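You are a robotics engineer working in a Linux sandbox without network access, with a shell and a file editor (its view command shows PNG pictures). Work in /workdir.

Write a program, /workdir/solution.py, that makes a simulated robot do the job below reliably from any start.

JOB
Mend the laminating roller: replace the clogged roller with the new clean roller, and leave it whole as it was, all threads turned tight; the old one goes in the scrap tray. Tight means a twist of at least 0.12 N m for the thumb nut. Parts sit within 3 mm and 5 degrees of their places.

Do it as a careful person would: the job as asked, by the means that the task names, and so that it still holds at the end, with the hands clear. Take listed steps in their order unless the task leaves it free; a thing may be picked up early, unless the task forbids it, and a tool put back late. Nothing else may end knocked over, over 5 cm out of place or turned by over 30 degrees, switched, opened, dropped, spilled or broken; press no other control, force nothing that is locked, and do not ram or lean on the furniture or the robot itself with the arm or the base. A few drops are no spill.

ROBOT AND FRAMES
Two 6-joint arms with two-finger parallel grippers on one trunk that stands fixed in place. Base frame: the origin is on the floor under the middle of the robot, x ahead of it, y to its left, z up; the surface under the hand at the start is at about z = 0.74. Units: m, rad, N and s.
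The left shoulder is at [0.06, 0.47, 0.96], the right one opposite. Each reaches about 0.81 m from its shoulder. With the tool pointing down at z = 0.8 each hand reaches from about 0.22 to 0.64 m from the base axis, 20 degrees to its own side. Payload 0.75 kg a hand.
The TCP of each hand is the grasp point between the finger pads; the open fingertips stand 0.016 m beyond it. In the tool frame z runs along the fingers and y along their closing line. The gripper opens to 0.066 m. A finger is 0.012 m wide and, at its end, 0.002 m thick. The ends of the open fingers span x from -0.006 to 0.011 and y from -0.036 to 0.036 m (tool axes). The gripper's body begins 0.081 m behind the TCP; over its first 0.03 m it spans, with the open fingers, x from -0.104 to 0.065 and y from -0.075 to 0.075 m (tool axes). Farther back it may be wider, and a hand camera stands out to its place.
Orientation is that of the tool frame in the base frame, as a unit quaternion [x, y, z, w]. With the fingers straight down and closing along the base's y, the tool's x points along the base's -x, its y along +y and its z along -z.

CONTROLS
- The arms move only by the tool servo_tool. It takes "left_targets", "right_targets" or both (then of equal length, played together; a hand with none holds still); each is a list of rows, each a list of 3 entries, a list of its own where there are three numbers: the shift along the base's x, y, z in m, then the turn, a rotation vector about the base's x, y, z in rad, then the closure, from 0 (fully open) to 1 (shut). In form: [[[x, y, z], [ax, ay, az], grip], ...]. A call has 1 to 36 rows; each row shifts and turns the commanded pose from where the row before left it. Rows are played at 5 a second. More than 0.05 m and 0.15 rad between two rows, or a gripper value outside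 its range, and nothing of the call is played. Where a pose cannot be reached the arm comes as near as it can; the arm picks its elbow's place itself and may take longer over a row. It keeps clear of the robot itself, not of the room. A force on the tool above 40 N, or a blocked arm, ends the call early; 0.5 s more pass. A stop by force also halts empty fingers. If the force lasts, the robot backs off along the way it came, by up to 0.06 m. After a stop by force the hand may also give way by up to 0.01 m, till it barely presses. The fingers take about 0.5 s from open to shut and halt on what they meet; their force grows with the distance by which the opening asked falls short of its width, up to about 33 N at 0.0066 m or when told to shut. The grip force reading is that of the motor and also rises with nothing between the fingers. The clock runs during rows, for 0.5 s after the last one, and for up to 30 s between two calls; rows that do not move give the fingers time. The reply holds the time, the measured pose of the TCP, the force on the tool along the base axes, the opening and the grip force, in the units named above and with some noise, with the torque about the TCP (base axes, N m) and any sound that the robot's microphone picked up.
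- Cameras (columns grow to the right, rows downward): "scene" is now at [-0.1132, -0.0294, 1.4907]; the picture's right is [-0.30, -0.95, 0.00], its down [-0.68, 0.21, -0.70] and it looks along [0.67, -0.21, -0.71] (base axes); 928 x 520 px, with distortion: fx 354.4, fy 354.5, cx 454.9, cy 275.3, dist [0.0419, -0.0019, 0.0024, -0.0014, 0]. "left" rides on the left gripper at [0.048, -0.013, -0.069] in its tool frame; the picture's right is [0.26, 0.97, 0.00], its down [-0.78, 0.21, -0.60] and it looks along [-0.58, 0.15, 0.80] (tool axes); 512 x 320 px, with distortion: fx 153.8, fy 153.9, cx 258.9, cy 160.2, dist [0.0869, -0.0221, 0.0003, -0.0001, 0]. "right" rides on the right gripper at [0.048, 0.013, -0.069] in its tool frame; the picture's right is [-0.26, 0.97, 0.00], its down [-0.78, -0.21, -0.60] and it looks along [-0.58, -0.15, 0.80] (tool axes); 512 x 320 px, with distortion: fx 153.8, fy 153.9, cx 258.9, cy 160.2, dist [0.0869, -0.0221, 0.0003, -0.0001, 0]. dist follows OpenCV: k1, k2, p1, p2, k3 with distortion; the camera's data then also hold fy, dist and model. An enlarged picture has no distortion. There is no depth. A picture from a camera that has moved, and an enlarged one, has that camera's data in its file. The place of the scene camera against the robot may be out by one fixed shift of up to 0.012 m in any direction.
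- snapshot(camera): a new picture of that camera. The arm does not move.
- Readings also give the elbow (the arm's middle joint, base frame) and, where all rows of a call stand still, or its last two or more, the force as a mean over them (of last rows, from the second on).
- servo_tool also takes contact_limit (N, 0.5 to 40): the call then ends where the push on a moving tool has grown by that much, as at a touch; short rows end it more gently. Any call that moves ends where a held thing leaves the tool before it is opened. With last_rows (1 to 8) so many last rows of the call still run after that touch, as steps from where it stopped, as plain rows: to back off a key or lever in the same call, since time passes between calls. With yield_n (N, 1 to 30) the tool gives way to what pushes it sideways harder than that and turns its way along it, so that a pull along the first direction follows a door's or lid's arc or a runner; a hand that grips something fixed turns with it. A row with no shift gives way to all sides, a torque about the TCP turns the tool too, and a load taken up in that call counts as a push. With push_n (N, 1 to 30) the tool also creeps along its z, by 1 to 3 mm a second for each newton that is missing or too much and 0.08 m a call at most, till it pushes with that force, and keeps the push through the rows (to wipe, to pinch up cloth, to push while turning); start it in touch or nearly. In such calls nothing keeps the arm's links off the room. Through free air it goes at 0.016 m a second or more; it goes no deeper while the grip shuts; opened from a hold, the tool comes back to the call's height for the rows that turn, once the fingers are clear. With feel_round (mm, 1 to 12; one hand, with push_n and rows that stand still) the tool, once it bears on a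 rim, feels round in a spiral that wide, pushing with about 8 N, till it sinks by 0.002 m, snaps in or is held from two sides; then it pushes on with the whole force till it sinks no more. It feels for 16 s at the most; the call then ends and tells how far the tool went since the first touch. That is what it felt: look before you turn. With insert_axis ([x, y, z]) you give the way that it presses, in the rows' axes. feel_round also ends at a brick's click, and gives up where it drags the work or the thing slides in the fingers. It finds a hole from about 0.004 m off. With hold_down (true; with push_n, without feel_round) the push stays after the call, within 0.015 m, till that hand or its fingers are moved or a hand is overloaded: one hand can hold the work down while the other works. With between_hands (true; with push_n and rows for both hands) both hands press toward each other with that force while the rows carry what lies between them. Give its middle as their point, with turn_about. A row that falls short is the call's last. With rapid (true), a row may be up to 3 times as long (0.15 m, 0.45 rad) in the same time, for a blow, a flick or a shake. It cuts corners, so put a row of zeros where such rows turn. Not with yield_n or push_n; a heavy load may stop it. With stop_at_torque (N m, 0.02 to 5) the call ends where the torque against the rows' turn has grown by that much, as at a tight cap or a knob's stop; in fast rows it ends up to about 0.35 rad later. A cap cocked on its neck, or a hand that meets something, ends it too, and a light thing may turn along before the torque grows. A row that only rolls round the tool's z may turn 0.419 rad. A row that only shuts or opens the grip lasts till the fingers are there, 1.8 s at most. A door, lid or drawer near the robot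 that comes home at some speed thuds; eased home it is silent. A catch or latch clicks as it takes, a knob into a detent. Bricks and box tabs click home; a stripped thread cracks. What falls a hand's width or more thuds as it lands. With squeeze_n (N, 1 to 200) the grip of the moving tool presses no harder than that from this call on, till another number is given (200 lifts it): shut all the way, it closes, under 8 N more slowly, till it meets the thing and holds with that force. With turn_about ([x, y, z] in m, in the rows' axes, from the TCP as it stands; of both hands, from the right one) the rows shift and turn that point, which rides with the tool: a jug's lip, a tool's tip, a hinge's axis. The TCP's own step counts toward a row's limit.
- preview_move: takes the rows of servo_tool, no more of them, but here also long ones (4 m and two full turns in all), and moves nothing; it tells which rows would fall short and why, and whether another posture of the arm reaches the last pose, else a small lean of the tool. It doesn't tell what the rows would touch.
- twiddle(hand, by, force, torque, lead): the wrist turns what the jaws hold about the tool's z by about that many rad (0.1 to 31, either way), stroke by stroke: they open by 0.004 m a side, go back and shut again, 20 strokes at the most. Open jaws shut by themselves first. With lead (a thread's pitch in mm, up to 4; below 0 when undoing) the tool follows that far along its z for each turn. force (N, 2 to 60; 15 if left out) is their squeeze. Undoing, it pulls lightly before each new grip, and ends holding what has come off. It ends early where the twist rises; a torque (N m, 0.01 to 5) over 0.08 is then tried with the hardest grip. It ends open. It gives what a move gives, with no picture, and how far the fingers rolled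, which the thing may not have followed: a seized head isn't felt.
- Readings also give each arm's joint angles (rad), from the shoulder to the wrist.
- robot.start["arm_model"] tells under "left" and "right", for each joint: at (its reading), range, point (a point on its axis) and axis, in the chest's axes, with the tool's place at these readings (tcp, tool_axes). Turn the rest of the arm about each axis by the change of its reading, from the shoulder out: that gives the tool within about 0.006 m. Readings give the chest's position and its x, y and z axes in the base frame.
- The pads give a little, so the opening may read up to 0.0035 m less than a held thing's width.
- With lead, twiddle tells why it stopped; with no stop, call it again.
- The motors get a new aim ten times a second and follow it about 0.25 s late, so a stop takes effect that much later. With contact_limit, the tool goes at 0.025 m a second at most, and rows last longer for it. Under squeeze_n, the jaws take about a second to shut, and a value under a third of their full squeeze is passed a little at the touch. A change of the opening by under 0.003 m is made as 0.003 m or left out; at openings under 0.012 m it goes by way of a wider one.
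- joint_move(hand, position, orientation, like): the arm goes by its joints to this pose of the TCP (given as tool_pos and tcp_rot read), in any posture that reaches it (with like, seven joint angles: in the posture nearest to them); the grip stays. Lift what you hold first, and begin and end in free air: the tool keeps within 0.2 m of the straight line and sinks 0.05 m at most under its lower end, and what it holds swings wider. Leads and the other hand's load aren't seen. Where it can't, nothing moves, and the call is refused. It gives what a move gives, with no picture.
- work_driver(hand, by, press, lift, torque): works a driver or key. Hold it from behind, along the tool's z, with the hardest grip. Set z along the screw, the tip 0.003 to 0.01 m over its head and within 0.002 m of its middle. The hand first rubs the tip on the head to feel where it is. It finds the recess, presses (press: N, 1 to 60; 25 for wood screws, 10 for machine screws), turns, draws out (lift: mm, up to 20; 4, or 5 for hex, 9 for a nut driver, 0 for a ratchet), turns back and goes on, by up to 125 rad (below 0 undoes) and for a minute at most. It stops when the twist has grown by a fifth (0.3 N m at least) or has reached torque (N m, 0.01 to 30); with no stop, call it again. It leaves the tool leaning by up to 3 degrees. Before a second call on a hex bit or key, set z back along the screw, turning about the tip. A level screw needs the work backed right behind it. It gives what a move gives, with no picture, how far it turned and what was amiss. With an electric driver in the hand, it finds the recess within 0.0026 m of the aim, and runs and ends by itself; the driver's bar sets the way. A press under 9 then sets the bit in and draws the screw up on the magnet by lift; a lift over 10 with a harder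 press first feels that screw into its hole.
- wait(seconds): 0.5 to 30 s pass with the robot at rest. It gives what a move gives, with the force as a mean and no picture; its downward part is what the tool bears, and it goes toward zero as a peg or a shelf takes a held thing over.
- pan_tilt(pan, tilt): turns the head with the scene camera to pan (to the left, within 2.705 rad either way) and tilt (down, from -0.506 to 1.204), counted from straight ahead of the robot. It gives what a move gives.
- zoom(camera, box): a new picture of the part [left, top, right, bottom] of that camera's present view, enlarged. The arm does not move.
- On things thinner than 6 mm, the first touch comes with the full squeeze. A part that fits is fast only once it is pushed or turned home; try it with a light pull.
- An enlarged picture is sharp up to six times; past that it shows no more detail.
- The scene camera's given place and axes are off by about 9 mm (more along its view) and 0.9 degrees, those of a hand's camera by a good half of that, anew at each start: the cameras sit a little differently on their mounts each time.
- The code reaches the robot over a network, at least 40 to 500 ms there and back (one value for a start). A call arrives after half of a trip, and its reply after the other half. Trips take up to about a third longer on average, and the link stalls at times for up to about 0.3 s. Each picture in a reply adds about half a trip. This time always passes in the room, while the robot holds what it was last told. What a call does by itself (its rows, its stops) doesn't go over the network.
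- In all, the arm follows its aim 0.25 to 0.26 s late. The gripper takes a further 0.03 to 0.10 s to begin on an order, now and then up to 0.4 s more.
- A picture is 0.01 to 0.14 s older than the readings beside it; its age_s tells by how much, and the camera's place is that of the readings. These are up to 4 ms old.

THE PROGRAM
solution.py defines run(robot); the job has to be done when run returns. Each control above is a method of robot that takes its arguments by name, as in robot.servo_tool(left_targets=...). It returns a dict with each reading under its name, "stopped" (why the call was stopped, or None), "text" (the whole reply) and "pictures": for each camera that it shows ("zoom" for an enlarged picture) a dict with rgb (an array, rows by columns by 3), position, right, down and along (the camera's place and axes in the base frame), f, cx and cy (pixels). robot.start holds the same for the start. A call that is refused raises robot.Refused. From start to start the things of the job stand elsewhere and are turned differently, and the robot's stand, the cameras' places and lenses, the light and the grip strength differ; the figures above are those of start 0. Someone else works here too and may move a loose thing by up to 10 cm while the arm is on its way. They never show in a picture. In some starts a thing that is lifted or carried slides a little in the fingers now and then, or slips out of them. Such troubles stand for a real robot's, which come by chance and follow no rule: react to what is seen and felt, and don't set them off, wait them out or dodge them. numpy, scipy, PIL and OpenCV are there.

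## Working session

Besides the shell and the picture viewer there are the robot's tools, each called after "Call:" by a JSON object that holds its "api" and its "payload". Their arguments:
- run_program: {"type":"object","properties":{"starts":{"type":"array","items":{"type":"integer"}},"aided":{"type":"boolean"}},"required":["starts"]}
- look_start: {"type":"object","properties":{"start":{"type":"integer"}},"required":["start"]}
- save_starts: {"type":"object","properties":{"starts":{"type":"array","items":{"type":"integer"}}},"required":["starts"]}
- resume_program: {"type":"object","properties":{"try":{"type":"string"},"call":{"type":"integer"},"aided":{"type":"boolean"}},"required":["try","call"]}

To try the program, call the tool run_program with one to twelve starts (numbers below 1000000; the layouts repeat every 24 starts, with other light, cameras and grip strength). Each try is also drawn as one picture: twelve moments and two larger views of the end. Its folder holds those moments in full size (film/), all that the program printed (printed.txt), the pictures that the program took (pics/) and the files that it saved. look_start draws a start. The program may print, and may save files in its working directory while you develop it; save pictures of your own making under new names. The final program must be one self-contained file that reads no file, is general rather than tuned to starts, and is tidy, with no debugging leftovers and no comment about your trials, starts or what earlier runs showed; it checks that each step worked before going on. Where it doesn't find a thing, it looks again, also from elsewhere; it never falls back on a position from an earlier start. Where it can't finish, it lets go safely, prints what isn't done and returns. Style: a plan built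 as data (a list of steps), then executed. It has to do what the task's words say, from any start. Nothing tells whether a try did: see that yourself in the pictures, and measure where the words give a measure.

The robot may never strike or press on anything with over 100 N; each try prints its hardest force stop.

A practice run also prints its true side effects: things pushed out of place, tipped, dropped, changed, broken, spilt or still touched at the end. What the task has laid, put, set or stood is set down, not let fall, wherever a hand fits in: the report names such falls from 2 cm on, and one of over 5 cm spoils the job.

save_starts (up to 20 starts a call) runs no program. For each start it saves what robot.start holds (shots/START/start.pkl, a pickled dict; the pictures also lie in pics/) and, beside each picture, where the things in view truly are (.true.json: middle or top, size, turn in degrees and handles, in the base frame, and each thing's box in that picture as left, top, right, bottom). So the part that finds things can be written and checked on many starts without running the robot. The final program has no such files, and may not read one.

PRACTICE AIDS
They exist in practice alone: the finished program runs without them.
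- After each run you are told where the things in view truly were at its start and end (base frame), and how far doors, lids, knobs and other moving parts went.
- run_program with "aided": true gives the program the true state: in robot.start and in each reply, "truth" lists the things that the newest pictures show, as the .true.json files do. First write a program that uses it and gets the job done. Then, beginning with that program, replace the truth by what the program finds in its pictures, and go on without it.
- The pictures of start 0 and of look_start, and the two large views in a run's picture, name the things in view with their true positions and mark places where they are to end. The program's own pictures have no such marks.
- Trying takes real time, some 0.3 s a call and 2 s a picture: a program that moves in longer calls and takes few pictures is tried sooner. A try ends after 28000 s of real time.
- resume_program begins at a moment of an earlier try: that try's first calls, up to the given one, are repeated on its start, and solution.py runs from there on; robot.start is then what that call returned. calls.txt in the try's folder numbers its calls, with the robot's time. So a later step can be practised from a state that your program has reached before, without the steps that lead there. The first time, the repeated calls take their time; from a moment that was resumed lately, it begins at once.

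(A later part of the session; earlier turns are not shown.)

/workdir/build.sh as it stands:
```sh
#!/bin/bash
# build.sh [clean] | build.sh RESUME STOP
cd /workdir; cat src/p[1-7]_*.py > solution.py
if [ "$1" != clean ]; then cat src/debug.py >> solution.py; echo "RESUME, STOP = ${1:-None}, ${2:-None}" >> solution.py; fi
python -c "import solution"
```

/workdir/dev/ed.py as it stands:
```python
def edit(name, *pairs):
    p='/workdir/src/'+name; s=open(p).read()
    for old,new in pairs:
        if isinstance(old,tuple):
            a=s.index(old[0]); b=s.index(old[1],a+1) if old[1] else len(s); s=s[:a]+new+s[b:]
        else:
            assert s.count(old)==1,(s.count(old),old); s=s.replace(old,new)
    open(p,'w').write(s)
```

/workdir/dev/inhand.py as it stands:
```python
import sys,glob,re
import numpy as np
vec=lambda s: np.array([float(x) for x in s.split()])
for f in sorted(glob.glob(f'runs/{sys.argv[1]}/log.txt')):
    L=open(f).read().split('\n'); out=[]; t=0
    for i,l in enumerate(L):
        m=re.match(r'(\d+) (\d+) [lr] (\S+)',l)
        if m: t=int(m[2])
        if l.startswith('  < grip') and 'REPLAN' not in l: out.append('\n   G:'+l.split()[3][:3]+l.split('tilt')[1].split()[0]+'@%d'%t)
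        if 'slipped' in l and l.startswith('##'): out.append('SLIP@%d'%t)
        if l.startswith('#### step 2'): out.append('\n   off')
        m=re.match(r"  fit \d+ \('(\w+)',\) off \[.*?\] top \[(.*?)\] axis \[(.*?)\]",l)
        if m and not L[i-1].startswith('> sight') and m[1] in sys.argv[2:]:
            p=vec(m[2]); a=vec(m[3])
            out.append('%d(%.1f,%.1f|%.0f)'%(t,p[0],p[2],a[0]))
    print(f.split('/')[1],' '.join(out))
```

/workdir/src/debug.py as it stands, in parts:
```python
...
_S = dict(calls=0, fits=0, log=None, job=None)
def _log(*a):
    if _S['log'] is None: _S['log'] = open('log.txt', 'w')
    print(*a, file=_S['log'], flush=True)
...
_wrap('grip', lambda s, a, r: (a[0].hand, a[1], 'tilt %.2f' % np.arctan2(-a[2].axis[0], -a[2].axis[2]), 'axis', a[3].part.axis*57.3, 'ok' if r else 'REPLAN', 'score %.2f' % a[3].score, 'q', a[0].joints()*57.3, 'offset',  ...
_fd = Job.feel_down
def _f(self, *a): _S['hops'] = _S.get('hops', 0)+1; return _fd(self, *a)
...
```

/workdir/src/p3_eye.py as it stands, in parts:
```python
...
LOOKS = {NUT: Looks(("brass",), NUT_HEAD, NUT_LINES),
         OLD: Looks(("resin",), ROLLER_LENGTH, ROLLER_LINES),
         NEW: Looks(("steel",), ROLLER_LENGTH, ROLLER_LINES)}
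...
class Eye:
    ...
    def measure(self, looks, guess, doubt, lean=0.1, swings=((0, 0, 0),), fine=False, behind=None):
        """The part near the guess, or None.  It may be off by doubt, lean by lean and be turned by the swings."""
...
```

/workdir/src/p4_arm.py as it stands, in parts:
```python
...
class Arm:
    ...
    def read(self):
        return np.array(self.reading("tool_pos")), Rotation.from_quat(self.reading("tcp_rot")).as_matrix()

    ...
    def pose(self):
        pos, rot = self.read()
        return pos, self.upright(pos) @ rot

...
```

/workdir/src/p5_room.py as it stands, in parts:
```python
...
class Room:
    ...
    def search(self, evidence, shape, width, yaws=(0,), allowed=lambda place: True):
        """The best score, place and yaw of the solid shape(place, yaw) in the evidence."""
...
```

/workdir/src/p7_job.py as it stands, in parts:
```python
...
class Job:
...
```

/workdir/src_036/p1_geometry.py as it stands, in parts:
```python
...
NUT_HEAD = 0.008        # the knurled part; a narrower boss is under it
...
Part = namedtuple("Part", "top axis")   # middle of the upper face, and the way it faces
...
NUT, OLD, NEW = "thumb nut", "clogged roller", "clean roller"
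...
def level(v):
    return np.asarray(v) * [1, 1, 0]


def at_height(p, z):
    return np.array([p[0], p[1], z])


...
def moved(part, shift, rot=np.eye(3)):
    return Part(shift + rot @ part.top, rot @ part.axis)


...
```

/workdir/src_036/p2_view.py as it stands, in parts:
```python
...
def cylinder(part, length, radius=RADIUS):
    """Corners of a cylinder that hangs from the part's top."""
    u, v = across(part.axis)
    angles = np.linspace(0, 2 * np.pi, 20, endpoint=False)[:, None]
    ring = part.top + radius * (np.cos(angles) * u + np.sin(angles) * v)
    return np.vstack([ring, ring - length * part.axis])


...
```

Call:
{"api": "run_program", "payload": {"starts": [108,109,110,111,112,113,114,115,116,117,118,119]}}

```text
start 108: the program ran to its end; ended at 602 s after 443 calls; force stops 0; side effects: none; picture: runs/037_start108/film.png
truly, at the start (base frame, m): clean roller middle [0.506, 0.054, 0.777], turned 70.0 degrees; thumb nut middle [0.425, 0.07, 0.853], turned -90.0 degrees; clogged roller middle [0.425, 0.07, 0.807], turned -90.0 degrees; scrap top [0.35, 0.19, 0.744], turned -90.0 degrees; scrap tray middle [0.35, 0.19, 0.756], turned -90.0 degrees; roller leaflet middle [0.671, -0.002, 0.873], turned -90.0 degrees; roller stand middle [0.515, 0.19, 0.755], turned -90.0 degrees; silicone cup middle [0.305, -0.39, 0.77], turned -90.0 degrees; gasket middle [0.465, -0.355, 0.749], turned -90.0 degrees
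truly, at the end (base frame, m): clean roller middle [0.425, 0.07, 0.807], turned 112.0 degrees; thumb nut middle [0.425, 0.07, 0.853], turned -126.0 degrees; clogged roller middle [0.36, 0.192, 0.781], turned 10.0 degrees; scrap top [0.35, 0.19, 0.744], turned -90.0 degrees; vacuum gauge middle [0.303, -0.535, 0.776], turned -90.0 degrees; silicone cup middle [0.305, -0.39, 0.77], turned -90.0 degrees; rag middle [0.569, 0.699, 0.963], its own corners [[0.403, 0.868, 0.964], [0.401, 0.545, 0.963], [0.724, 0.536, 0.964], [0.726, 0.86, 0.963]], 100% lying open; vacuum pot middle [0.46, -0.56, 0.782], turned -90.0 degrees; top tool chest drawer middle [0.469, 0.75, 0.872], slid to 0.0 (shut 0.0, open 0.375); fittings board middle [0.303, -0.62, 0.749], turned -90.0 degrees; gasket middle [0.465, -0.355, 0.749], turned -90.0 degrees
truly, parts that move: top tool chest drawer slides from 0 (shut) to 375 (open) mm: 0 at the start, 0 to 0 on the way, 0 at the end
  fed clean roller hops 2 foot-tip [ 0.6  1.2 -6.9]
  fed thumb nut hops 1 foot-tip [-1.7  0.8 -5.9]
DONE calls 443 sim 602 real 931

start 109: the program ran to its end; ended at 831 s after 457 calls; force stops 0; side effects: none; picture: runs/037_start109/film.png
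truly, at the start (base frame, m): clean roller middle [0.541, 0.012, 0.777], turned 169.0 degrees; thumb nut middle [0.425, -0.03, 0.853], turned -90.0 degrees; clogged roller middle [0.425, -0.03, 0.807], turned -90.0 degrees; scrap top [0.35, 0.09, 0.744], turned -90.0 degrees; scrap tray middle [0.35, 0.09, 0.756], turned -90.0 degrees; roller stand middle [0.515, 0.09, 0.755], turned -90.0 degrees; silicone cup middle [0.305, -0.49, 0.77], turned -90.0 degrees
truly, at the end (base frame, m): clean roller middle [0.425, -0.03, 0.807], turned 163.0 degrees; thumb nut middle [0.425, -0.03, 0.853], turned -76.0 degrees; clogged roller middle [0.359, 0.081, 0.781], turned -47.0 degrees; scrap top [0.35, 0.09, 0.744], turned -90.0 degrees; rag middle [0.569, 0.599, 0.963], its own corners [[0.403, 0.768, 0.964], [0.401, 0.445, 0.963], [0.724, 0.436, 0.964], [0.726, 0.76, 0.963]], 100% lying open; top tool chest drawer middle [0.469, 0.65, 0.872], slid to 0.0 (shut 0.0, open 0.375); silicone cup middle [0.305, -0.49, 0.77], turned -90.0 degrees; vacuum gauge middle [0.303, -0.635, 0.776], turned -90.0 degrees; gasket middle [0.465, -0.455, 0.749], turned -90.0 degrees; second tool chest drawer middle [0.469, 0.65, 0.779], slid to 0.0 (shut 0.0, open 0.375); vacuum pot middle [0.46, -0.66, 0.782], turned -90.0 degrees
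truly, parts that move: top tool chest drawer slides from 0 (shut) to 375 (open) mm: 0 at the start, 0 to 0 on the way, 0 at the end; second tool chest drawer slides from 0 (shut) to 375 (open) mm: 0 at the start, 0 to 0 on the way, 0 at the end
  fed clean roller hops 1 foot-tip [ 0.4  0.2 -8.2]
  fed thumb nut hops 2 foot-tip [-1.6 -0.6 -6.8]
DONE calls 457 sim 830 real 1223

start 110: the program ran to its end; ended at 578 s after 364 calls; force stops 0; side effects: none; picture: runs/037_start110/film.png
truly, at the start (base frame, m): clean roller middle [0.516, 0.091, 0.777], turned 88.0 degrees; thumb nut middle [0.425, 0.07, 0.853], turned -90.0 degrees; clogged roller middle [0.425, 0.07, 0.807], turned -90.0 degrees; scrap top [0.35, 0.19, 0.744], turned -90.0 degrees; scrap tray middle [0.35, 0.19, 0.756], turned -90.0 degrees; roller stand middle [0.515, 0.19, 0.755], turned -90.0 degrees; silicone cup middle [0.305, -0.39, 0.77], turned -90.0 degrees
truly, at the end (base frame, m): clean roller middle [0.425, 0.07, 0.807], turned 121.0 degrees; thumb nut middle [0.425, 0.07, 0.853], turned 47.0 degrees; clogged roller middle [0.346, 0.191, 0.781], turned 11.0 degrees; scrap top [0.351, 0.19, 0.744], turned -90.0 degrees; vacuum gauge middle [0.303, -0.535, 0.776], turned -90.0 degrees; silicone cup middle [0.305, -0.39, 0.77], turned -90.0 degrees; rag middle [0.569, 0.699, 0.963], its own corners [[0.404, 0.868, 0.964], [0.401, 0.545, 0.963], [0.724, 0.536, 0.964], [0.727, 0.86, 0.963]], 100% lying open; vacuum pot middle [0.46, -0.56, 0.782], turned -90.0 degrees; top tool chest drawer middle [0.469, 0.75, 0.872], slid to 0.0 (shut 0.0, open 0.375); fittings board middle [0.303, -0.62, 0.749], turned -90.0 degrees; gasket middle [0.465, -0.355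, 0.749], turned -90.0 degrees
truly, parts that move: top tool chest drawer slides from 0 (shut) to 375 (open) mm: 0 at the start, 0 to 0 on the way, 0 at the end
  fed clean roller hops 1 foot-tip [ 0.5 -0.9 -7.9]
  fed thumb nut hops 1 foot-tip [-1.1 -0.2 -7. ]
DONE calls 364 sim 578 real 875

start 111: the program ran to its end; ended at 737 s after 465 calls; force stops 0; side effects: none; picture: runs/037_start111/film.png
truly, at the start (base frame, m): clean roller middle [0.309, -0.167, 0.777], turned 165.0 degrees; thumb nut middle [0.475, -0.08, 0.853], turned -90.0 degrees; clogged roller middle [0.475, -0.08, 0.807], turned -90.0 degrees; scrap top [0.443, 0.044, 0.744], turned -94.0 degrees; scrap tray middle [0.443, 0.044, 0.756], turned -94.0 degrees; roller stand middle [0.565, 0.04, 0.755], turned -90.0 degrees; silicone cup middle [0.355, -0.54, 0.77], turned -90.0 degrees; gasket middle [0.515, -0.505, 0.749], turned -90.0 degrees; roller leaflet middle [0.724, -0.117, 0.873], turned -87.0 degrees
truly, at the end (base frame, m): clean roller middle [0.475, -0.08, 0.807], turned 98.0 degrees; thumb nut middle [0.475, -0.08, 0.853], turned 156.0 degrees; clogged roller middle [0.446, 0.045, 0.781], turned -134.0 degrees; scrap top [0.443, 0.044, 0.744], turned -95.0 degrees; top tool chest drawer middle [0.519, 0.6, 0.872], slid to 0.0 (shut 0.0, open 0.375); rag middle [0.619, 0.549, 0.963], its own corners [[0.453, 0.718, 0.964], [0.451, 0.395, 0.963], [0.774, 0.386, 0.964], [0.776, 0.71, 0.963]], 100% lying open; silicone cup middle [0.355, -0.54, 0.77], turned -90.0 degrees; vacuum gauge middle [0.353, -0.685, 0.776], turned -90.0 degrees; second tool chest drawer middle [0.519, 0.6, 0.779], slid to 0.0 (shut 0.0, open 0.375); gasket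 middle [0.515, -0.505, 0.749], turned -90.0 degrees
truly, parts that move: top tool chest drawer slides from 0 (shut) to 375 (open) mm: 0 at the start, 0 to 0 on the way, 0 at the end; second tool chest drawer slides from 0 (shut) to 375 (open) mm: 0 at the start, 0 to 0 on the way, 0 at the end
  fed clean roller hops 1 foot-tip [ 0.9 -0.  -7. ]
TROUBLE in screw_nut_on call 215 : the thumb nut is not where it was
  fed thumb nut hops 1 foot-tip [ 1.2 -0.3 -4.9]
DONE calls 465 sim 737 real 1045

start 112: the program ran to its end; ended at 850 s after 519 calls; force stops 0; side effects: none; picture: runs/037_start112/film.png
truly, at the start (base frame, m): clean roller middle [0.297, -0.064, 0.777], turned -69.0 degrees; thumb nut middle [0.425, -0.08, 0.853], turned -90.0 degrees; clogged roller middle [0.425, -0.08, 0.807], turned -90.0 degrees; scrap top [0.35, 0.04, 0.744], turned -90.0 degrees; scrap tray middle [0.35, 0.04, 0.756], turned -90.0 degrees; roller stand middle [0.515, 0.04, 0.755], turned -90.0 degrees; roller leaflet middle [0.698, -0.139, 0.873], turned -92.0 degrees
truly, at the end (base frame, m): clean roller middle [0.425, -0.08, 0.807], turned -37.0 degrees; thumb nut middle [0.425, -0.08, 0.853], turned -102.0 degrees; clogged roller middle [0.358, 0.037, 0.781], turned -35.0 degrees; scrap top [0.35, 0.04, 0.744], turned -90.0 degrees; rag middle [0.569, 0.549, 0.963], its own corners [[0.404, 0.718, 0.964], [0.401, 0.395, 0.963], [0.724, 0.386, 0.964], [0.727, 0.71, 0.963]], 100% lying open; top tool chest drawer middle [0.469, 0.6, 0.872], slid to 0.0 (shut 0.0, open 0.375); silicone cup middle [0.305, -0.54, 0.77], turned -90.0 degrees; second tool chest drawer middle [0.469, 0.6, 0.779], slid to 0.0 (shut 0.0, open 0.375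); gasket middle [0.465, -0.505, 0.749], turned -90.0 degrees; vacuum gauge middle [0.303, -0.685, 0.776], turned -90.0 degrees; vacuum pot middle [0.46, -0.71, 0.782], turned -90.0 degrees
truly, parts that move: top tool chest drawer slides from 0 (shut) to 375 (open) mm: 0 at the start, 0 to 0 on the way, 0 at the end; second tool chest drawer slides from 0 (shut) to 375 (open) mm: 0 at the start, 0 to 0 on the way, 0 at the end
  fed clean roller hops 1 foot-tip [ 1.  -0.8 -9.5]
  fed thumb nut hops 3 foot-tip [-1.  -0.8 -6.2]
DONE calls 519 sim 849 real 1309

start 113: the program ran to its end; ended at 841 s after 589 calls; force stops 0; side effects: none; picture: runs/037_start113/film.png
truly, at the start (base frame, m): clean roller middle [0.305, -0.056, 0.777], turned -62.0 degrees; thumb nut middle [0.425, 0.02, 0.853], turned -90.0 degrees; clogged roller middle [0.425, 0.02, 0.807], turned -90.0 degrees; scrap top [0.35, 0.14, 0.744], turned -90.0 degrees; scrap tray middle [0.35, 0.14, 0.756], turned -90.0 degrees; roller stand middle [0.515, 0.14, 0.755], turned -90.0 degrees; silicone cup middle [0.305, -0.44, 0.77], turned -90.0 degrees; gasket middle [0.465, -0.405, 0.749], turned -90.0 degrees; roller leaflet middle [0.701, 0.026, 0.873], turned -92.0 degrees
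truly, at the end (base frame, m): clean roller middle [0.425, 0.02, 0.807], turned -74.0 degrees; thumb nut middle [0.425, 0.02, 0.853], turned -101.0 degrees; clogged roller middle [0.364, 0.142, 0.781], turned -33.0 degrees; scrap top [0.35, 0.14, 0.744], turned -90.0 degrees; rag middle [0.569, 0.649, 0.963], its own corners [[0.403, 0.818, 0.964], [0.401, 0.495, 0.963], [0.724, 0.486, 0.964], [0.726, 0.81, 0.963]], 100% lying open; vacuum gauge middle [0.303, -0.585, 0.776], turned -90.0 degrees; silicone cup middle [0.305, -0.44, 0.77], turned -90.0 degrees; top tool chest drawer middle [0.469, 0.7, 0.872], slid to 0.0 (shut 0.0, open 0.375); gasket middle [0.465, -0.405, 0.749], turned -90.0 degrees; vacuum pot middle [0.46, -0.61, 0.782], turned -90.0 degrees; fittings board middle [0.303, -0.67, 0.749], turned -90.0 degrees; second tool chest drawer middle [0.469, 0.7, 0.779], slid to 0.0 (shut 0.0, open 0.375)
truly, parts that move: top tool chest drawer slides from 0 (shut) to 375 (open) mm: 0 at the start, 0 to 0 on the way, 0 at the end; second tool chest drawer slides from 0 (shut) to 375 (open) mm: 0 at the start, 0 to 0 on the way, 0 at the end
  fed clean roller hops 1 foot-tip [ 1.4 -0.2 -6.6]
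  fed thumb nut hops 5 foot-tip [-1.1  0.4 -9. ]
DONE calls 589 sim 841 real 1216

start 114: the program ran to its end; ended at 706 s after 485 calls; force stops 0; side effects: none; picture: runs/037_start114/film.png
truly, at the start (base frame, m): clean roller middle [0.629, 0.111, 0.777], turned 140.0 degrees; thumb nut middle [0.475, -0.08, 0.853], turned -90.0 degrees; clogged roller middle [0.475, -0.08, 0.807], turned -90.0 degrees; scrap top [0.4, 0.04, 0.744], turned -90.0 degrees; top tool chest drawer middle [0.519, 0.6, 0.872], slid to 0.0 (shut 0.0, open 0.375); rag middle [0.619, 0.549, 0.963], its own corners [[0.454, 0.718, 0.964], [0.451, 0.395, 0.963], [0.774, 0.386, 0.964], [0.777, 0.71, 0.963]], 100% lying open; second tool chest drawer middle [0.519, 0.6, 0.779], slid to 0.0 (shut 0.0, open 0.375); third tool chest drawer middle [0.519, 0.6, 0.685], slid to 0.0 (shut 0.0, open 0.375); scrap tray middle [0.4, 0.04, 0.756], turned -90.0 degrees
truly, at the end (base frame, m): clean roller middle [0.475, -0.08, 0.807], turned 59.0 degrees; thumb nut middle [0.475, -0.08, 0.853], turned 143.0 degrees; clogged roller middle [0.404, 0.048, 0.781], turned 2.0 degrees; scrap top [0.4, 0.04, 0.744], turned -90.0 degrees; top tool chest drawer middle [0.519, 0.6, 0.872], slid to 0.0 (shut 0.0, open 0.375); rag middle [0.619, 0.549, 0.963], its own corners [[0.454, 0.718, 0.964], [0.451, 0.395, 0.963], [0.774, 0.386, 0.964], [0.777, 0.71, 0.963]], 100% lying open; silicone cup middle [0.355, -0.54, 0.77], turned -90.0 degrees; vacuum gauge middle [0.353, -0.685, 0.776], turned -90.0 degrees; second tool chest drawer middle [0.519, 0.6, 0.779], slid to 0.0 (shut 0.0, open 0.375); gasket middle [0.515, -0.505, 0.749], turned -90.0 degrees
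truly, parts that move: top tool chest drawer slides from 0 (shut) to 375 (open) mm: 0 at the start, 0 to 0 on the way, 0 at the end; second tool chest drawer slides from 0 (shut) to 375 (open) mm: 0 at the start, 0 to 0 on the way, 0 at the end; third tool chest drawer slides from 0 (shut) to 375 (open) mm: 0 at the start, 0 to 0 on the way, 0 at the end
  fed clean roller hops 1 foot-tip [-0.5  0.5 -7.5]
  fed thumb nut hops 2 foot-tip [-0.7 -0.1 -8. ]
DONE calls 485 sim 705 real 1011

start 115: the program ran to its end; ended at 659 s after 369 calls; force stops 0; side effects: none; picture: runs/037_start115/film.png
truly, at the start (base frame, m): clean roller middle [0.495, -0.071, 0.777], turned -8.0 degrees; thumb nut middle [0.475, -0.13, 0.853], turned -90.0 degrees; clogged roller middle [0.475, -0.13, 0.807], turned -90.0 degrees; scrap top [0.4, -0.01, 0.744], turned -90.0 degrees; scrap tray middle [0.4, -0.01, 0.756], turned -90.0 degrees; roller stand middle [0.565, -0.01, 0.755], turned -90.0 degrees
truly, at the end (base frame, m): clean roller middle [0.475, -0.13, 0.807], turned 108.0 degrees; thumb nut middle [0.475, -0.13, 0.853], turned 142.0 degrees; clogged roller middle [0.403, -0.006, 0.781], turned -146.0 degrees; scrap top [0.4, -0.01, 0.744], turned -90.0 degrees; top tool chest drawer middle [0.519, 0.55, 0.872], slid to 0.0 (shut 0.0, open 0.375); rag middle [0.619, 0.499, 0.963], its own corners [[0.453, 0.668, 0.964], [0.451, 0.345, 0.963], [0.774, 0.336, 0.964], [0.776, 0.66, 0.963]], 100% lying open; silicone cup middle [0.355, -0.59, 0.77], turned -90.0 degrees; second tool chest drawer middle [0.519, 0.55, 0.779], slid to 0.0 (shut 0.0, open 0.375); vacuum gauge middle [0.353, -0.735, 0.776], turned -90.0 degrees; gasket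 middle [0.515, -0.555, 0.749], turned -90.0 degrees
truly, parts that move: top tool chest drawer slides from 0 (shut) to 375 (open) mm: 0 at the start, 0 to 0 on the way, 0 at the end; second tool chest drawer slides from 0 (shut) to 375 (open) mm: 0 at the start, 0 to 0 on the way, 0 at the end
  fed clean roller hops 1 foot-tip [ 0.8 -0.4 -7.5]
  fed thumb nut hops 1 foot-tip [ 0.1 -0.5 -5.8]
DONE calls 369 sim 659 real 920

start 116: the program ran to its end; ended at 567 s after 386 calls; force stops 0; side effects: none; picture: runs/037_start116/film.png
truly, at the start (base frame, m): clean roller middle [0.563, 0.256, 0.777], turned -131.0 degrees; thumb nut middle [0.425, 0.07, 0.853], turned -90.0 degrees; clogged roller middle [0.425, 0.07, 0.807], turned -90.0 degrees; scrap top [0.543, 0.054, 0.744], turned -167.0 degrees; roller stand middle [0.515, 0.19, 0.755], turned -90.0 degrees; scrap tray middle [0.543, 0.054, 0.756], turned -167.0 degrees; silicone cup middle [0.305, -0.39, 0.77], turned -90.0 degrees
truly, at the end (base frame, m): clean roller middle [0.425, 0.07, 0.807], turned 111.0 degrees; thumb nut middle [0.425, 0.07, 0.853], turned 147.0 degrees; clogged roller middle [0.548, 0.054, 0.781], turned -101.0 degrees; scrap top [0.543, 0.054, 0.744], turned -167.0 degrees; vacuum gauge middle [0.303, -0.535, 0.776], turned -90.0 degrees; silicone cup middle [0.305, -0.39, 0.77], turned -90.0 degrees; rag middle [0.569, 0.699, 0.963], its own corners [[0.404, 0.868, 0.964], [0.401, 0.545, 0.963], [0.724, 0.536, 0.964], [0.727, 0.86, 0.963]], 100% lying open; vacuum pot middle [0.46, -0.56, 0.782], turned -90.0 degrees; top tool chest drawer middle [0.469, 0.75, 0.872], slid to 0.0 (shut 0.0, open 0.375); fittings board middle [0.303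, -0.62, 0.749], turned -90.0 degrees; gasket middle [0.465, -0.355, 0.749], turned -90.0 degrees
truly, parts that move: top tool chest drawer slides from 0 (shut) to 375 (open) mm: 0 at the start, 0 to 0 on the way, 0 at the end
  fed clean roller hops 1 foot-tip [  0.8  -1.9 -14.4]
  fed thumb nut hops 1 foot-tip [ 0.1  0.6 -6.6]
DONE calls 386 sim 566 real 823

start 117: the program ran to its end; ended at 576 s after 409 calls; force stops 0; side effects: none; picture: runs/037_start117/film.png
truly, at the start (base frame, m): clean roller middle [0.516, 0.1, 0.777], turned 91.0 degrees; thumb nut middle [0.425, 0.07, 0.853], turned -90.0 degrees; clogged roller middle [0.425, 0.07, 0.807], turned -90.0 degrees; scrap top [0.35, 0.19, 0.744], turned -90.0 degrees; scrap tray middle [0.35, 0.19, 0.756], turned -90.0 degrees; roller stand middle [0.515, 0.19, 0.755], turned -90.0 degrees; silicone cup middle [0.305, -0.39, 0.77], turned -90.0 degrees
truly, at the end (base frame, m): clean roller middle [0.425, 0.07, 0.807], turned 111.0 degrees; thumb nut middle [0.425, 0.07, 0.853], turned -56.0 degrees; clogged roller middle [0.354, 0.18, 0.781], turned 28.0 degrees; scrap top [0.35, 0.19, 0.744], turned -90.0 degrees; vacuum gauge middle [0.303, -0.535, 0.776], turned -90.0 degrees; silicone cup middle [0.305, -0.39, 0.77], turned -90.0 degrees; rag middle [0.569, 0.699, 0.963], its own corners [[0.404, 0.868, 0.964], [0.401, 0.545, 0.963], [0.724, 0.536, 0.964], [0.727, 0.86, 0.963]], 100% lying open; vacuum pot middle [0.46, -0.56, 0.782], turned -90.0 degrees; top tool chest drawer middle [0.469, 0.75, 0.872], slid to 0.0 (shut 0.0, open 0.375); fittings board middle [0.303, -0.62, 0.749], turned -90.0 degrees; gasket middle [0.465, -0.355, 0.749], turned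 -90.0 degrees
truly, parts that move: top tool chest drawer slides from 0 (shut) to 375 (open) mm: 0 at the start, 0 to 0 on the way, 0 at the end
  fed clean roller hops 1 foot-tip [ 1.2 -0.6 -6.8]
  fed thumb nut hops 2 foot-tip [-0.9  1.  -6.9]
DONE calls 409 sim 576 real 849

start 118: the program ran to its end; ended at 608 s after 443 calls; force stops 0; side effects: none; picture: runs/037_start118/film.png
truly, at the start (base frame, m): clean roller middle [0.56, 0.055, 0.777], turned -114.0 degrees; thumb nut middle [0.525, -0.13, 0.853], turned -90.0 degrees; clogged roller middle [0.525, -0.13, 0.807], turned -90.0 degrees; scrap top [0.45, -0.01, 0.744], turned -90.0 degrees; scrap tray middle [0.45, -0.01, 0.756], turned -90.0 degrees; roller stand middle [0.615, -0.01, 0.755], turned -90.0 degrees
truly, at the end (base frame, m): clean roller middle [0.525, -0.13, 0.807], turned 144.0 degrees; thumb nut middle [0.525, -0.13, 0.853], turned -146.0 degrees; clogged roller middle [0.45, -0.003, 0.781], turned -51.0 degrees; scrap top [0.45, -0.01, 0.744], turned -90.0 degrees; top tool chest drawer middle [0.569, 0.55, 0.872], slid to 0.0 (shut 0.0, open 0.375); silicone cup middle [0.405, -0.59, 0.77], turned -90.0 degrees; rag middle [0.669, 0.499, 0.963], its own corners [[0.503, 0.668, 0.964], [0.501, 0.345, 0.963], [0.824, 0.336, 0.964], [0.826, 0.66, 0.963]], 100% lying open; second tool chest drawer middle [0.569, 0.55, 0.779], slid to 0.0 (shut 0.0, open 0.375); vacuum gauge middle [0.403, -0.735, 0.776], turned -90.0 degrees; gasket middle [0.565, -0.555, 0.749], turned -90.0 degrees
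truly, parts that move: top tool chest drawer slides from 0 (shut) to 375 (open) mm: 0 at the start, 0 to 0 on the way, 0 at the end; second tool chest drawer slides from 0 (shut) to 375 (open) mm: 0 at the start, 0 to 0 on the way, 0 at the end
  fed clean roller hops 1 foot-tip [ 0.5  0.4 -6.9]
  fed thumb nut hops 1 foot-tip [-0.3 -0.4 -6.1]
DONE calls 443 sim 608 real 905

start 119: the program ran to its end; ended at 719 s after 473 calls; force stops 0; side effects: none; picture: runs/037_start119/film.png
truly, at the start (base frame, m): clean roller middle [0.452, 0.106, 0.777], turned -157.0 degrees; thumb nut middle [0.425, -0.03, 0.853], turned -90.0 degrees; clogged roller middle [0.425, -0.03, 0.807], turned -90.0 degrees; scrap top [0.35, 0.09, 0.744], turned -90.0 degrees; scrap tray middle [0.35, 0.09, 0.756], turned -90.0 degrees; roller stand middle [0.515, 0.09, 0.755], turned -90.0 degrees; roller leaflet middle [0.692, -0.065, 0.873], turned -81.0 degrees
truly, at the end (base frame, m): clean roller middle [0.425, -0.03, 0.807], turned -61.0 degrees; thumb nut middle [0.425, -0.03, 0.853], turned -141.0 degrees; clogged roller middle [0.359, 0.082, 0.781], turned -47.0 degrees; scrap top [0.35, 0.09, 0.744], turned -90.0 degrees; rag middle [0.569, 0.599, 0.963], its own corners [[0.403, 0.768, 0.964], [0.401, 0.445, 0.963], [0.724, 0.436, 0.964], [0.726, 0.76, 0.963]], 100% lying open; top tool chest drawer middle [0.469, 0.65, 0.872], slid to 0.0 (shut 0.0, open 0.375); silicone cup middle [0.305, -0.49, 0.77], turned -90.0 degrees; vacuum gauge middle [0.303, -0.635, 0.776], turned -90.0 degrees; gasket middle [0.465, -0.455, 0.749], turned -90.0 degrees; second tool chest drawer middle [0.469, 0.65, 0.779], slid to 0.0 (shut 0.0, open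 0.375); vacuum pot middle [0.46, -0.66, 0.782], turned -90.0 degrees
truly, parts that move: top tool chest drawer slides from 0 (shut) to 375 (open) mm: 0 at the start, 0 to 0 on the way, 0 at the end; second tool chest drawer slides from 0 (shut) to 375 (open) mm: 0 at the start, 0 to 0 on the way, 0 at the end
  fed clean roller hops 2 foot-tip [ 0.7 -1.8 -7.4]
  fed thumb nut hops 1 foot-tip [-1.6 -0.8 -7.9]
DONE calls 473 sim 718 real 1015
```

```bash
cd /workdir; cat > dev/axl.py <<'EOF'
import sys,glob,re
import numpy as np
np.set_printoptions(precision=1,suppress=True)
vec=lambda s: np.array([float(x) for x in s.replace(',',' ').split()])
for f in sorted(glob.glob(f'runs/{sys.argv[1]}/log.txt')):
    L=open(f).read().split('\n'); out=[]; acc=np.zeros(3); n=0; st=0; ag=[]
    for i,l in enumerate(L):
        if '/stir' in l: st+=1
        if l.startswith('  < sight_axle'):
            acc=acc+vec(re.search(r'\[(.*?)\]',l)[1]); n+=1
            k=[x for x in L[i-3:i] if x.startswith('  fit')]; ag.append(k[-1].split()[-1][1:] if k else '?')
        if l.startswith('  < feel_down') and n:
            v=re.findall(r'\[(.*?)\]',l); out.append('s(%.1f,%.1f)%s t(%.1f,%.1f) z%.0f;'%(*acc[:2],''.join(ag),*vec(v[1])[:2],vec(v[2])[2])); acc=np.zeros(3); n=0; ag=[]
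        if l.startswith('##   fed thumb'): out.append(l[l.index('['):])
    print(f.split('/')[1][-3:],'stirs',st,' '.join(out))
EOF
python dev/axl.py '037_*'; python dev/inhand.py '037_*' brass | grep -v "G:cl" | tr -d '\n' | sed 's/037_/\n/g' | cut -c1-330
```

```text
108 stirs 0 s(0.9,-0.7).89.91 t(0.1,-0.2) z-2; [-1.7  0.8 -5.9]
109 stirs 0 s(1.1,0.2).91.96 t(0.6,0.0) z-2; s(1.4,0.6).93.98 t(0.7,0.2) z-2; [-1.6 -0.6 -6.8]
110 stirs 0 s(-0.4,-0.6).91.91 t(0.5,1.1) z-7; [-1.1 -0.2 -7. ]
111 stirs 0 s(3.0,-0.3).93.94 t(0.8,0.3) z0; [ 1.2 -0.3 -4.9]
112 stirs 2 s(1.3,0.5).94.97 t(0.1,0.3) z-2; s(1.5,0.6).96.00 t(0.4,-1.0) z-2; s(0.8,1.2).95.95 t(0.1,-0.7) z-4; [-1.  -0.8 -6.2]
113 stirs 0 s(1.1,-1.9).90.91 t(1.2,-0.8) z-4; s(1.1,-2.2).91.91 t(0.9,-2.1) z-3; s(1.1,-2.0).89.90 t(-0.1,0.2) z-4; s(1.3,-1.7).90.92 t(0.7,-0.6) z-4; s(0.7,-1.5).89.91 t(0.1,0.3) z-4; [-1.1  0.4 -9. ]
114 stirs 0 s(1.1,-0.8).96.99 t(0.3,0.6) z-1; s(0.7,-0.8).96.96 t(-0.4,0.2) z-6; [-0.7 -0.1 -8. ]
115 stirs 0 s(0.4,0.3).90 t(-0.7,-0.1) z-5; [ 0.1 -0.5 -5.8]
116 stirs 2 s(0.1,-0.5).95.95.95 t(-0.6,1.1) z-6; [ 0.1  0.6 -6.6]
117 stirs 0 s(0.9,-0.7).89.91 t(0.3,-1.0) z-1; s(0.5,-0.6).92 t(-0.3,0.2) z-3; [-0.9  1.  -6.9]
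118 stirs 0 s(1.6,0.4).95.96 t(-1.0,-0.1) z-2; [-0.3 -0.4 -6.1]
119 stirs 0 s(0.8,-0.2).92.92 t(-0.0,-0.5) z-3; [-1.6 -0.8 -7.9]

start108    off 161(-0.3,4.3|1) 175(-0.7,4.5|-1)    G:thu0.00@371 373(2.8,3.4|-1) 387(1.6,5.2|-0)
start109    off 192(0.1,6.6|-2) 208(0.1,6.7|-2)    G:thu0.00@494 497(1.9,5.4|-2) 511(1.5,6.0|-1) 551(1.6,5.8|-1)
start110    off 159(1.4,2.8|0) 174(2.1,1.8|-1)    G:thu0.00@378 380(2.7,4.0|1) 392(1.8,5.2|1)
start111    off 180(-0.1,5.3|0) 195(0.1,4.8|-1)    G:thu0.00@426 428(0.9,11.6|-0) 438(0.7,11.9|-0)    G:thu0.00@479 481(2.8,2.8|0) 496(0.9,4.9|-1)
start112    off 180(-0.5,6.4|-0) 197(-0.7,7.8|-0)    G:thu0.00@465 467(2.0,3.3|1) 483(0.7,4.7|-0) 517(0.6,6.7|0) 555(0.8,8.4|0)
start113    off 189(-0.7,4.7|1) 203(-1.0,5.1|1)    G:thu0.00@397 399(2.9,3.4|-1) 413(1.4,5.1|0) 449(1.4,5.2|0) 480(1.5,5.2|0) 518(1.5,5.2|0) 555(1.6,5.2|0)
start114    off 177(-0.6,5.2|-1) 192(-0.6,5.1|-2)    G:thu0.00@398 401(2.4,3.6|1) 415(2.1,4.0|2) 442(1.9,4.3|2)
start115    off 192(1.4,4.7|-1) 209(1.5,4.3|-2)    G:thu0.00@429 431(1.6,6.0|-3) 447(1.5,6.2|-2)
start116    off 150(0.5,4.8|1) 163(-0.1,9.2|-2)    G:thu0.00@372 374(1.5,4.2|-0) 386(2.0,8.1|-0)
start117    off 153(1.9,4.4|0) 168(1.6,4.7|-1)    G:thu0.00@350 352(2.2,4.0|-1) 365(1.4,4.9|-1) 390(1.3,5.3|-1)
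start118    off 169(2.2,4.3|-0) 184(2.4,5.0|-2)    G:thu0.00@369 371(1.8,5.5|-2) 385(2.0,8.4|-2)
start119    off 174(-1.0,5.8|2) 190(-1.1,5.4|0) 199(-1.3,5.6|0)    G:thu0.00@442 444(2.7,2.9|-1) 459(1.1,5.8|-2)
```

```bash
cd /workdir; python - <<'EOF'
exec(open('dev/ed.py').read())
edit('debug.py',("_fd = Job.feel_down","""_rg = Job.regrip_nut
def _rn(self, nut, end):
    nut = _rg(self, nut, end); arm = self.nut_arm
    if end < 0 and NEW in self.room.mounted and _S.setdefault('bias', 0) < 2:
        _S['bias'] += 1; pos, rot = arm.pose()
        a = arm.eye.measure(LOOKS[NUT], moved(nut, -rot.T @ pos, rot.T), 0.005)
        b = a and arm.eye.measure(LOOKS[NEW], moved(Part(at_height(nut.top, self.thread.top[2] - .015), Z), -rot.T @ pos, rot.T), 0.004, lean=0.02, behind=cylinder(a, NUT_HEAD))
        if b: _log('  BIAS roller-nut', rot.T @ level(rot @ (b.top - a.top)) * 1000, 'nut', a.top * 1000, 'dz', (b.top - a.top)[2] * 1000)
    return nut
Job.regrip_nut = _rn
_fd = Job.feel_down"""))
EOF
./build.sh None None
```

```text
(no output)
```

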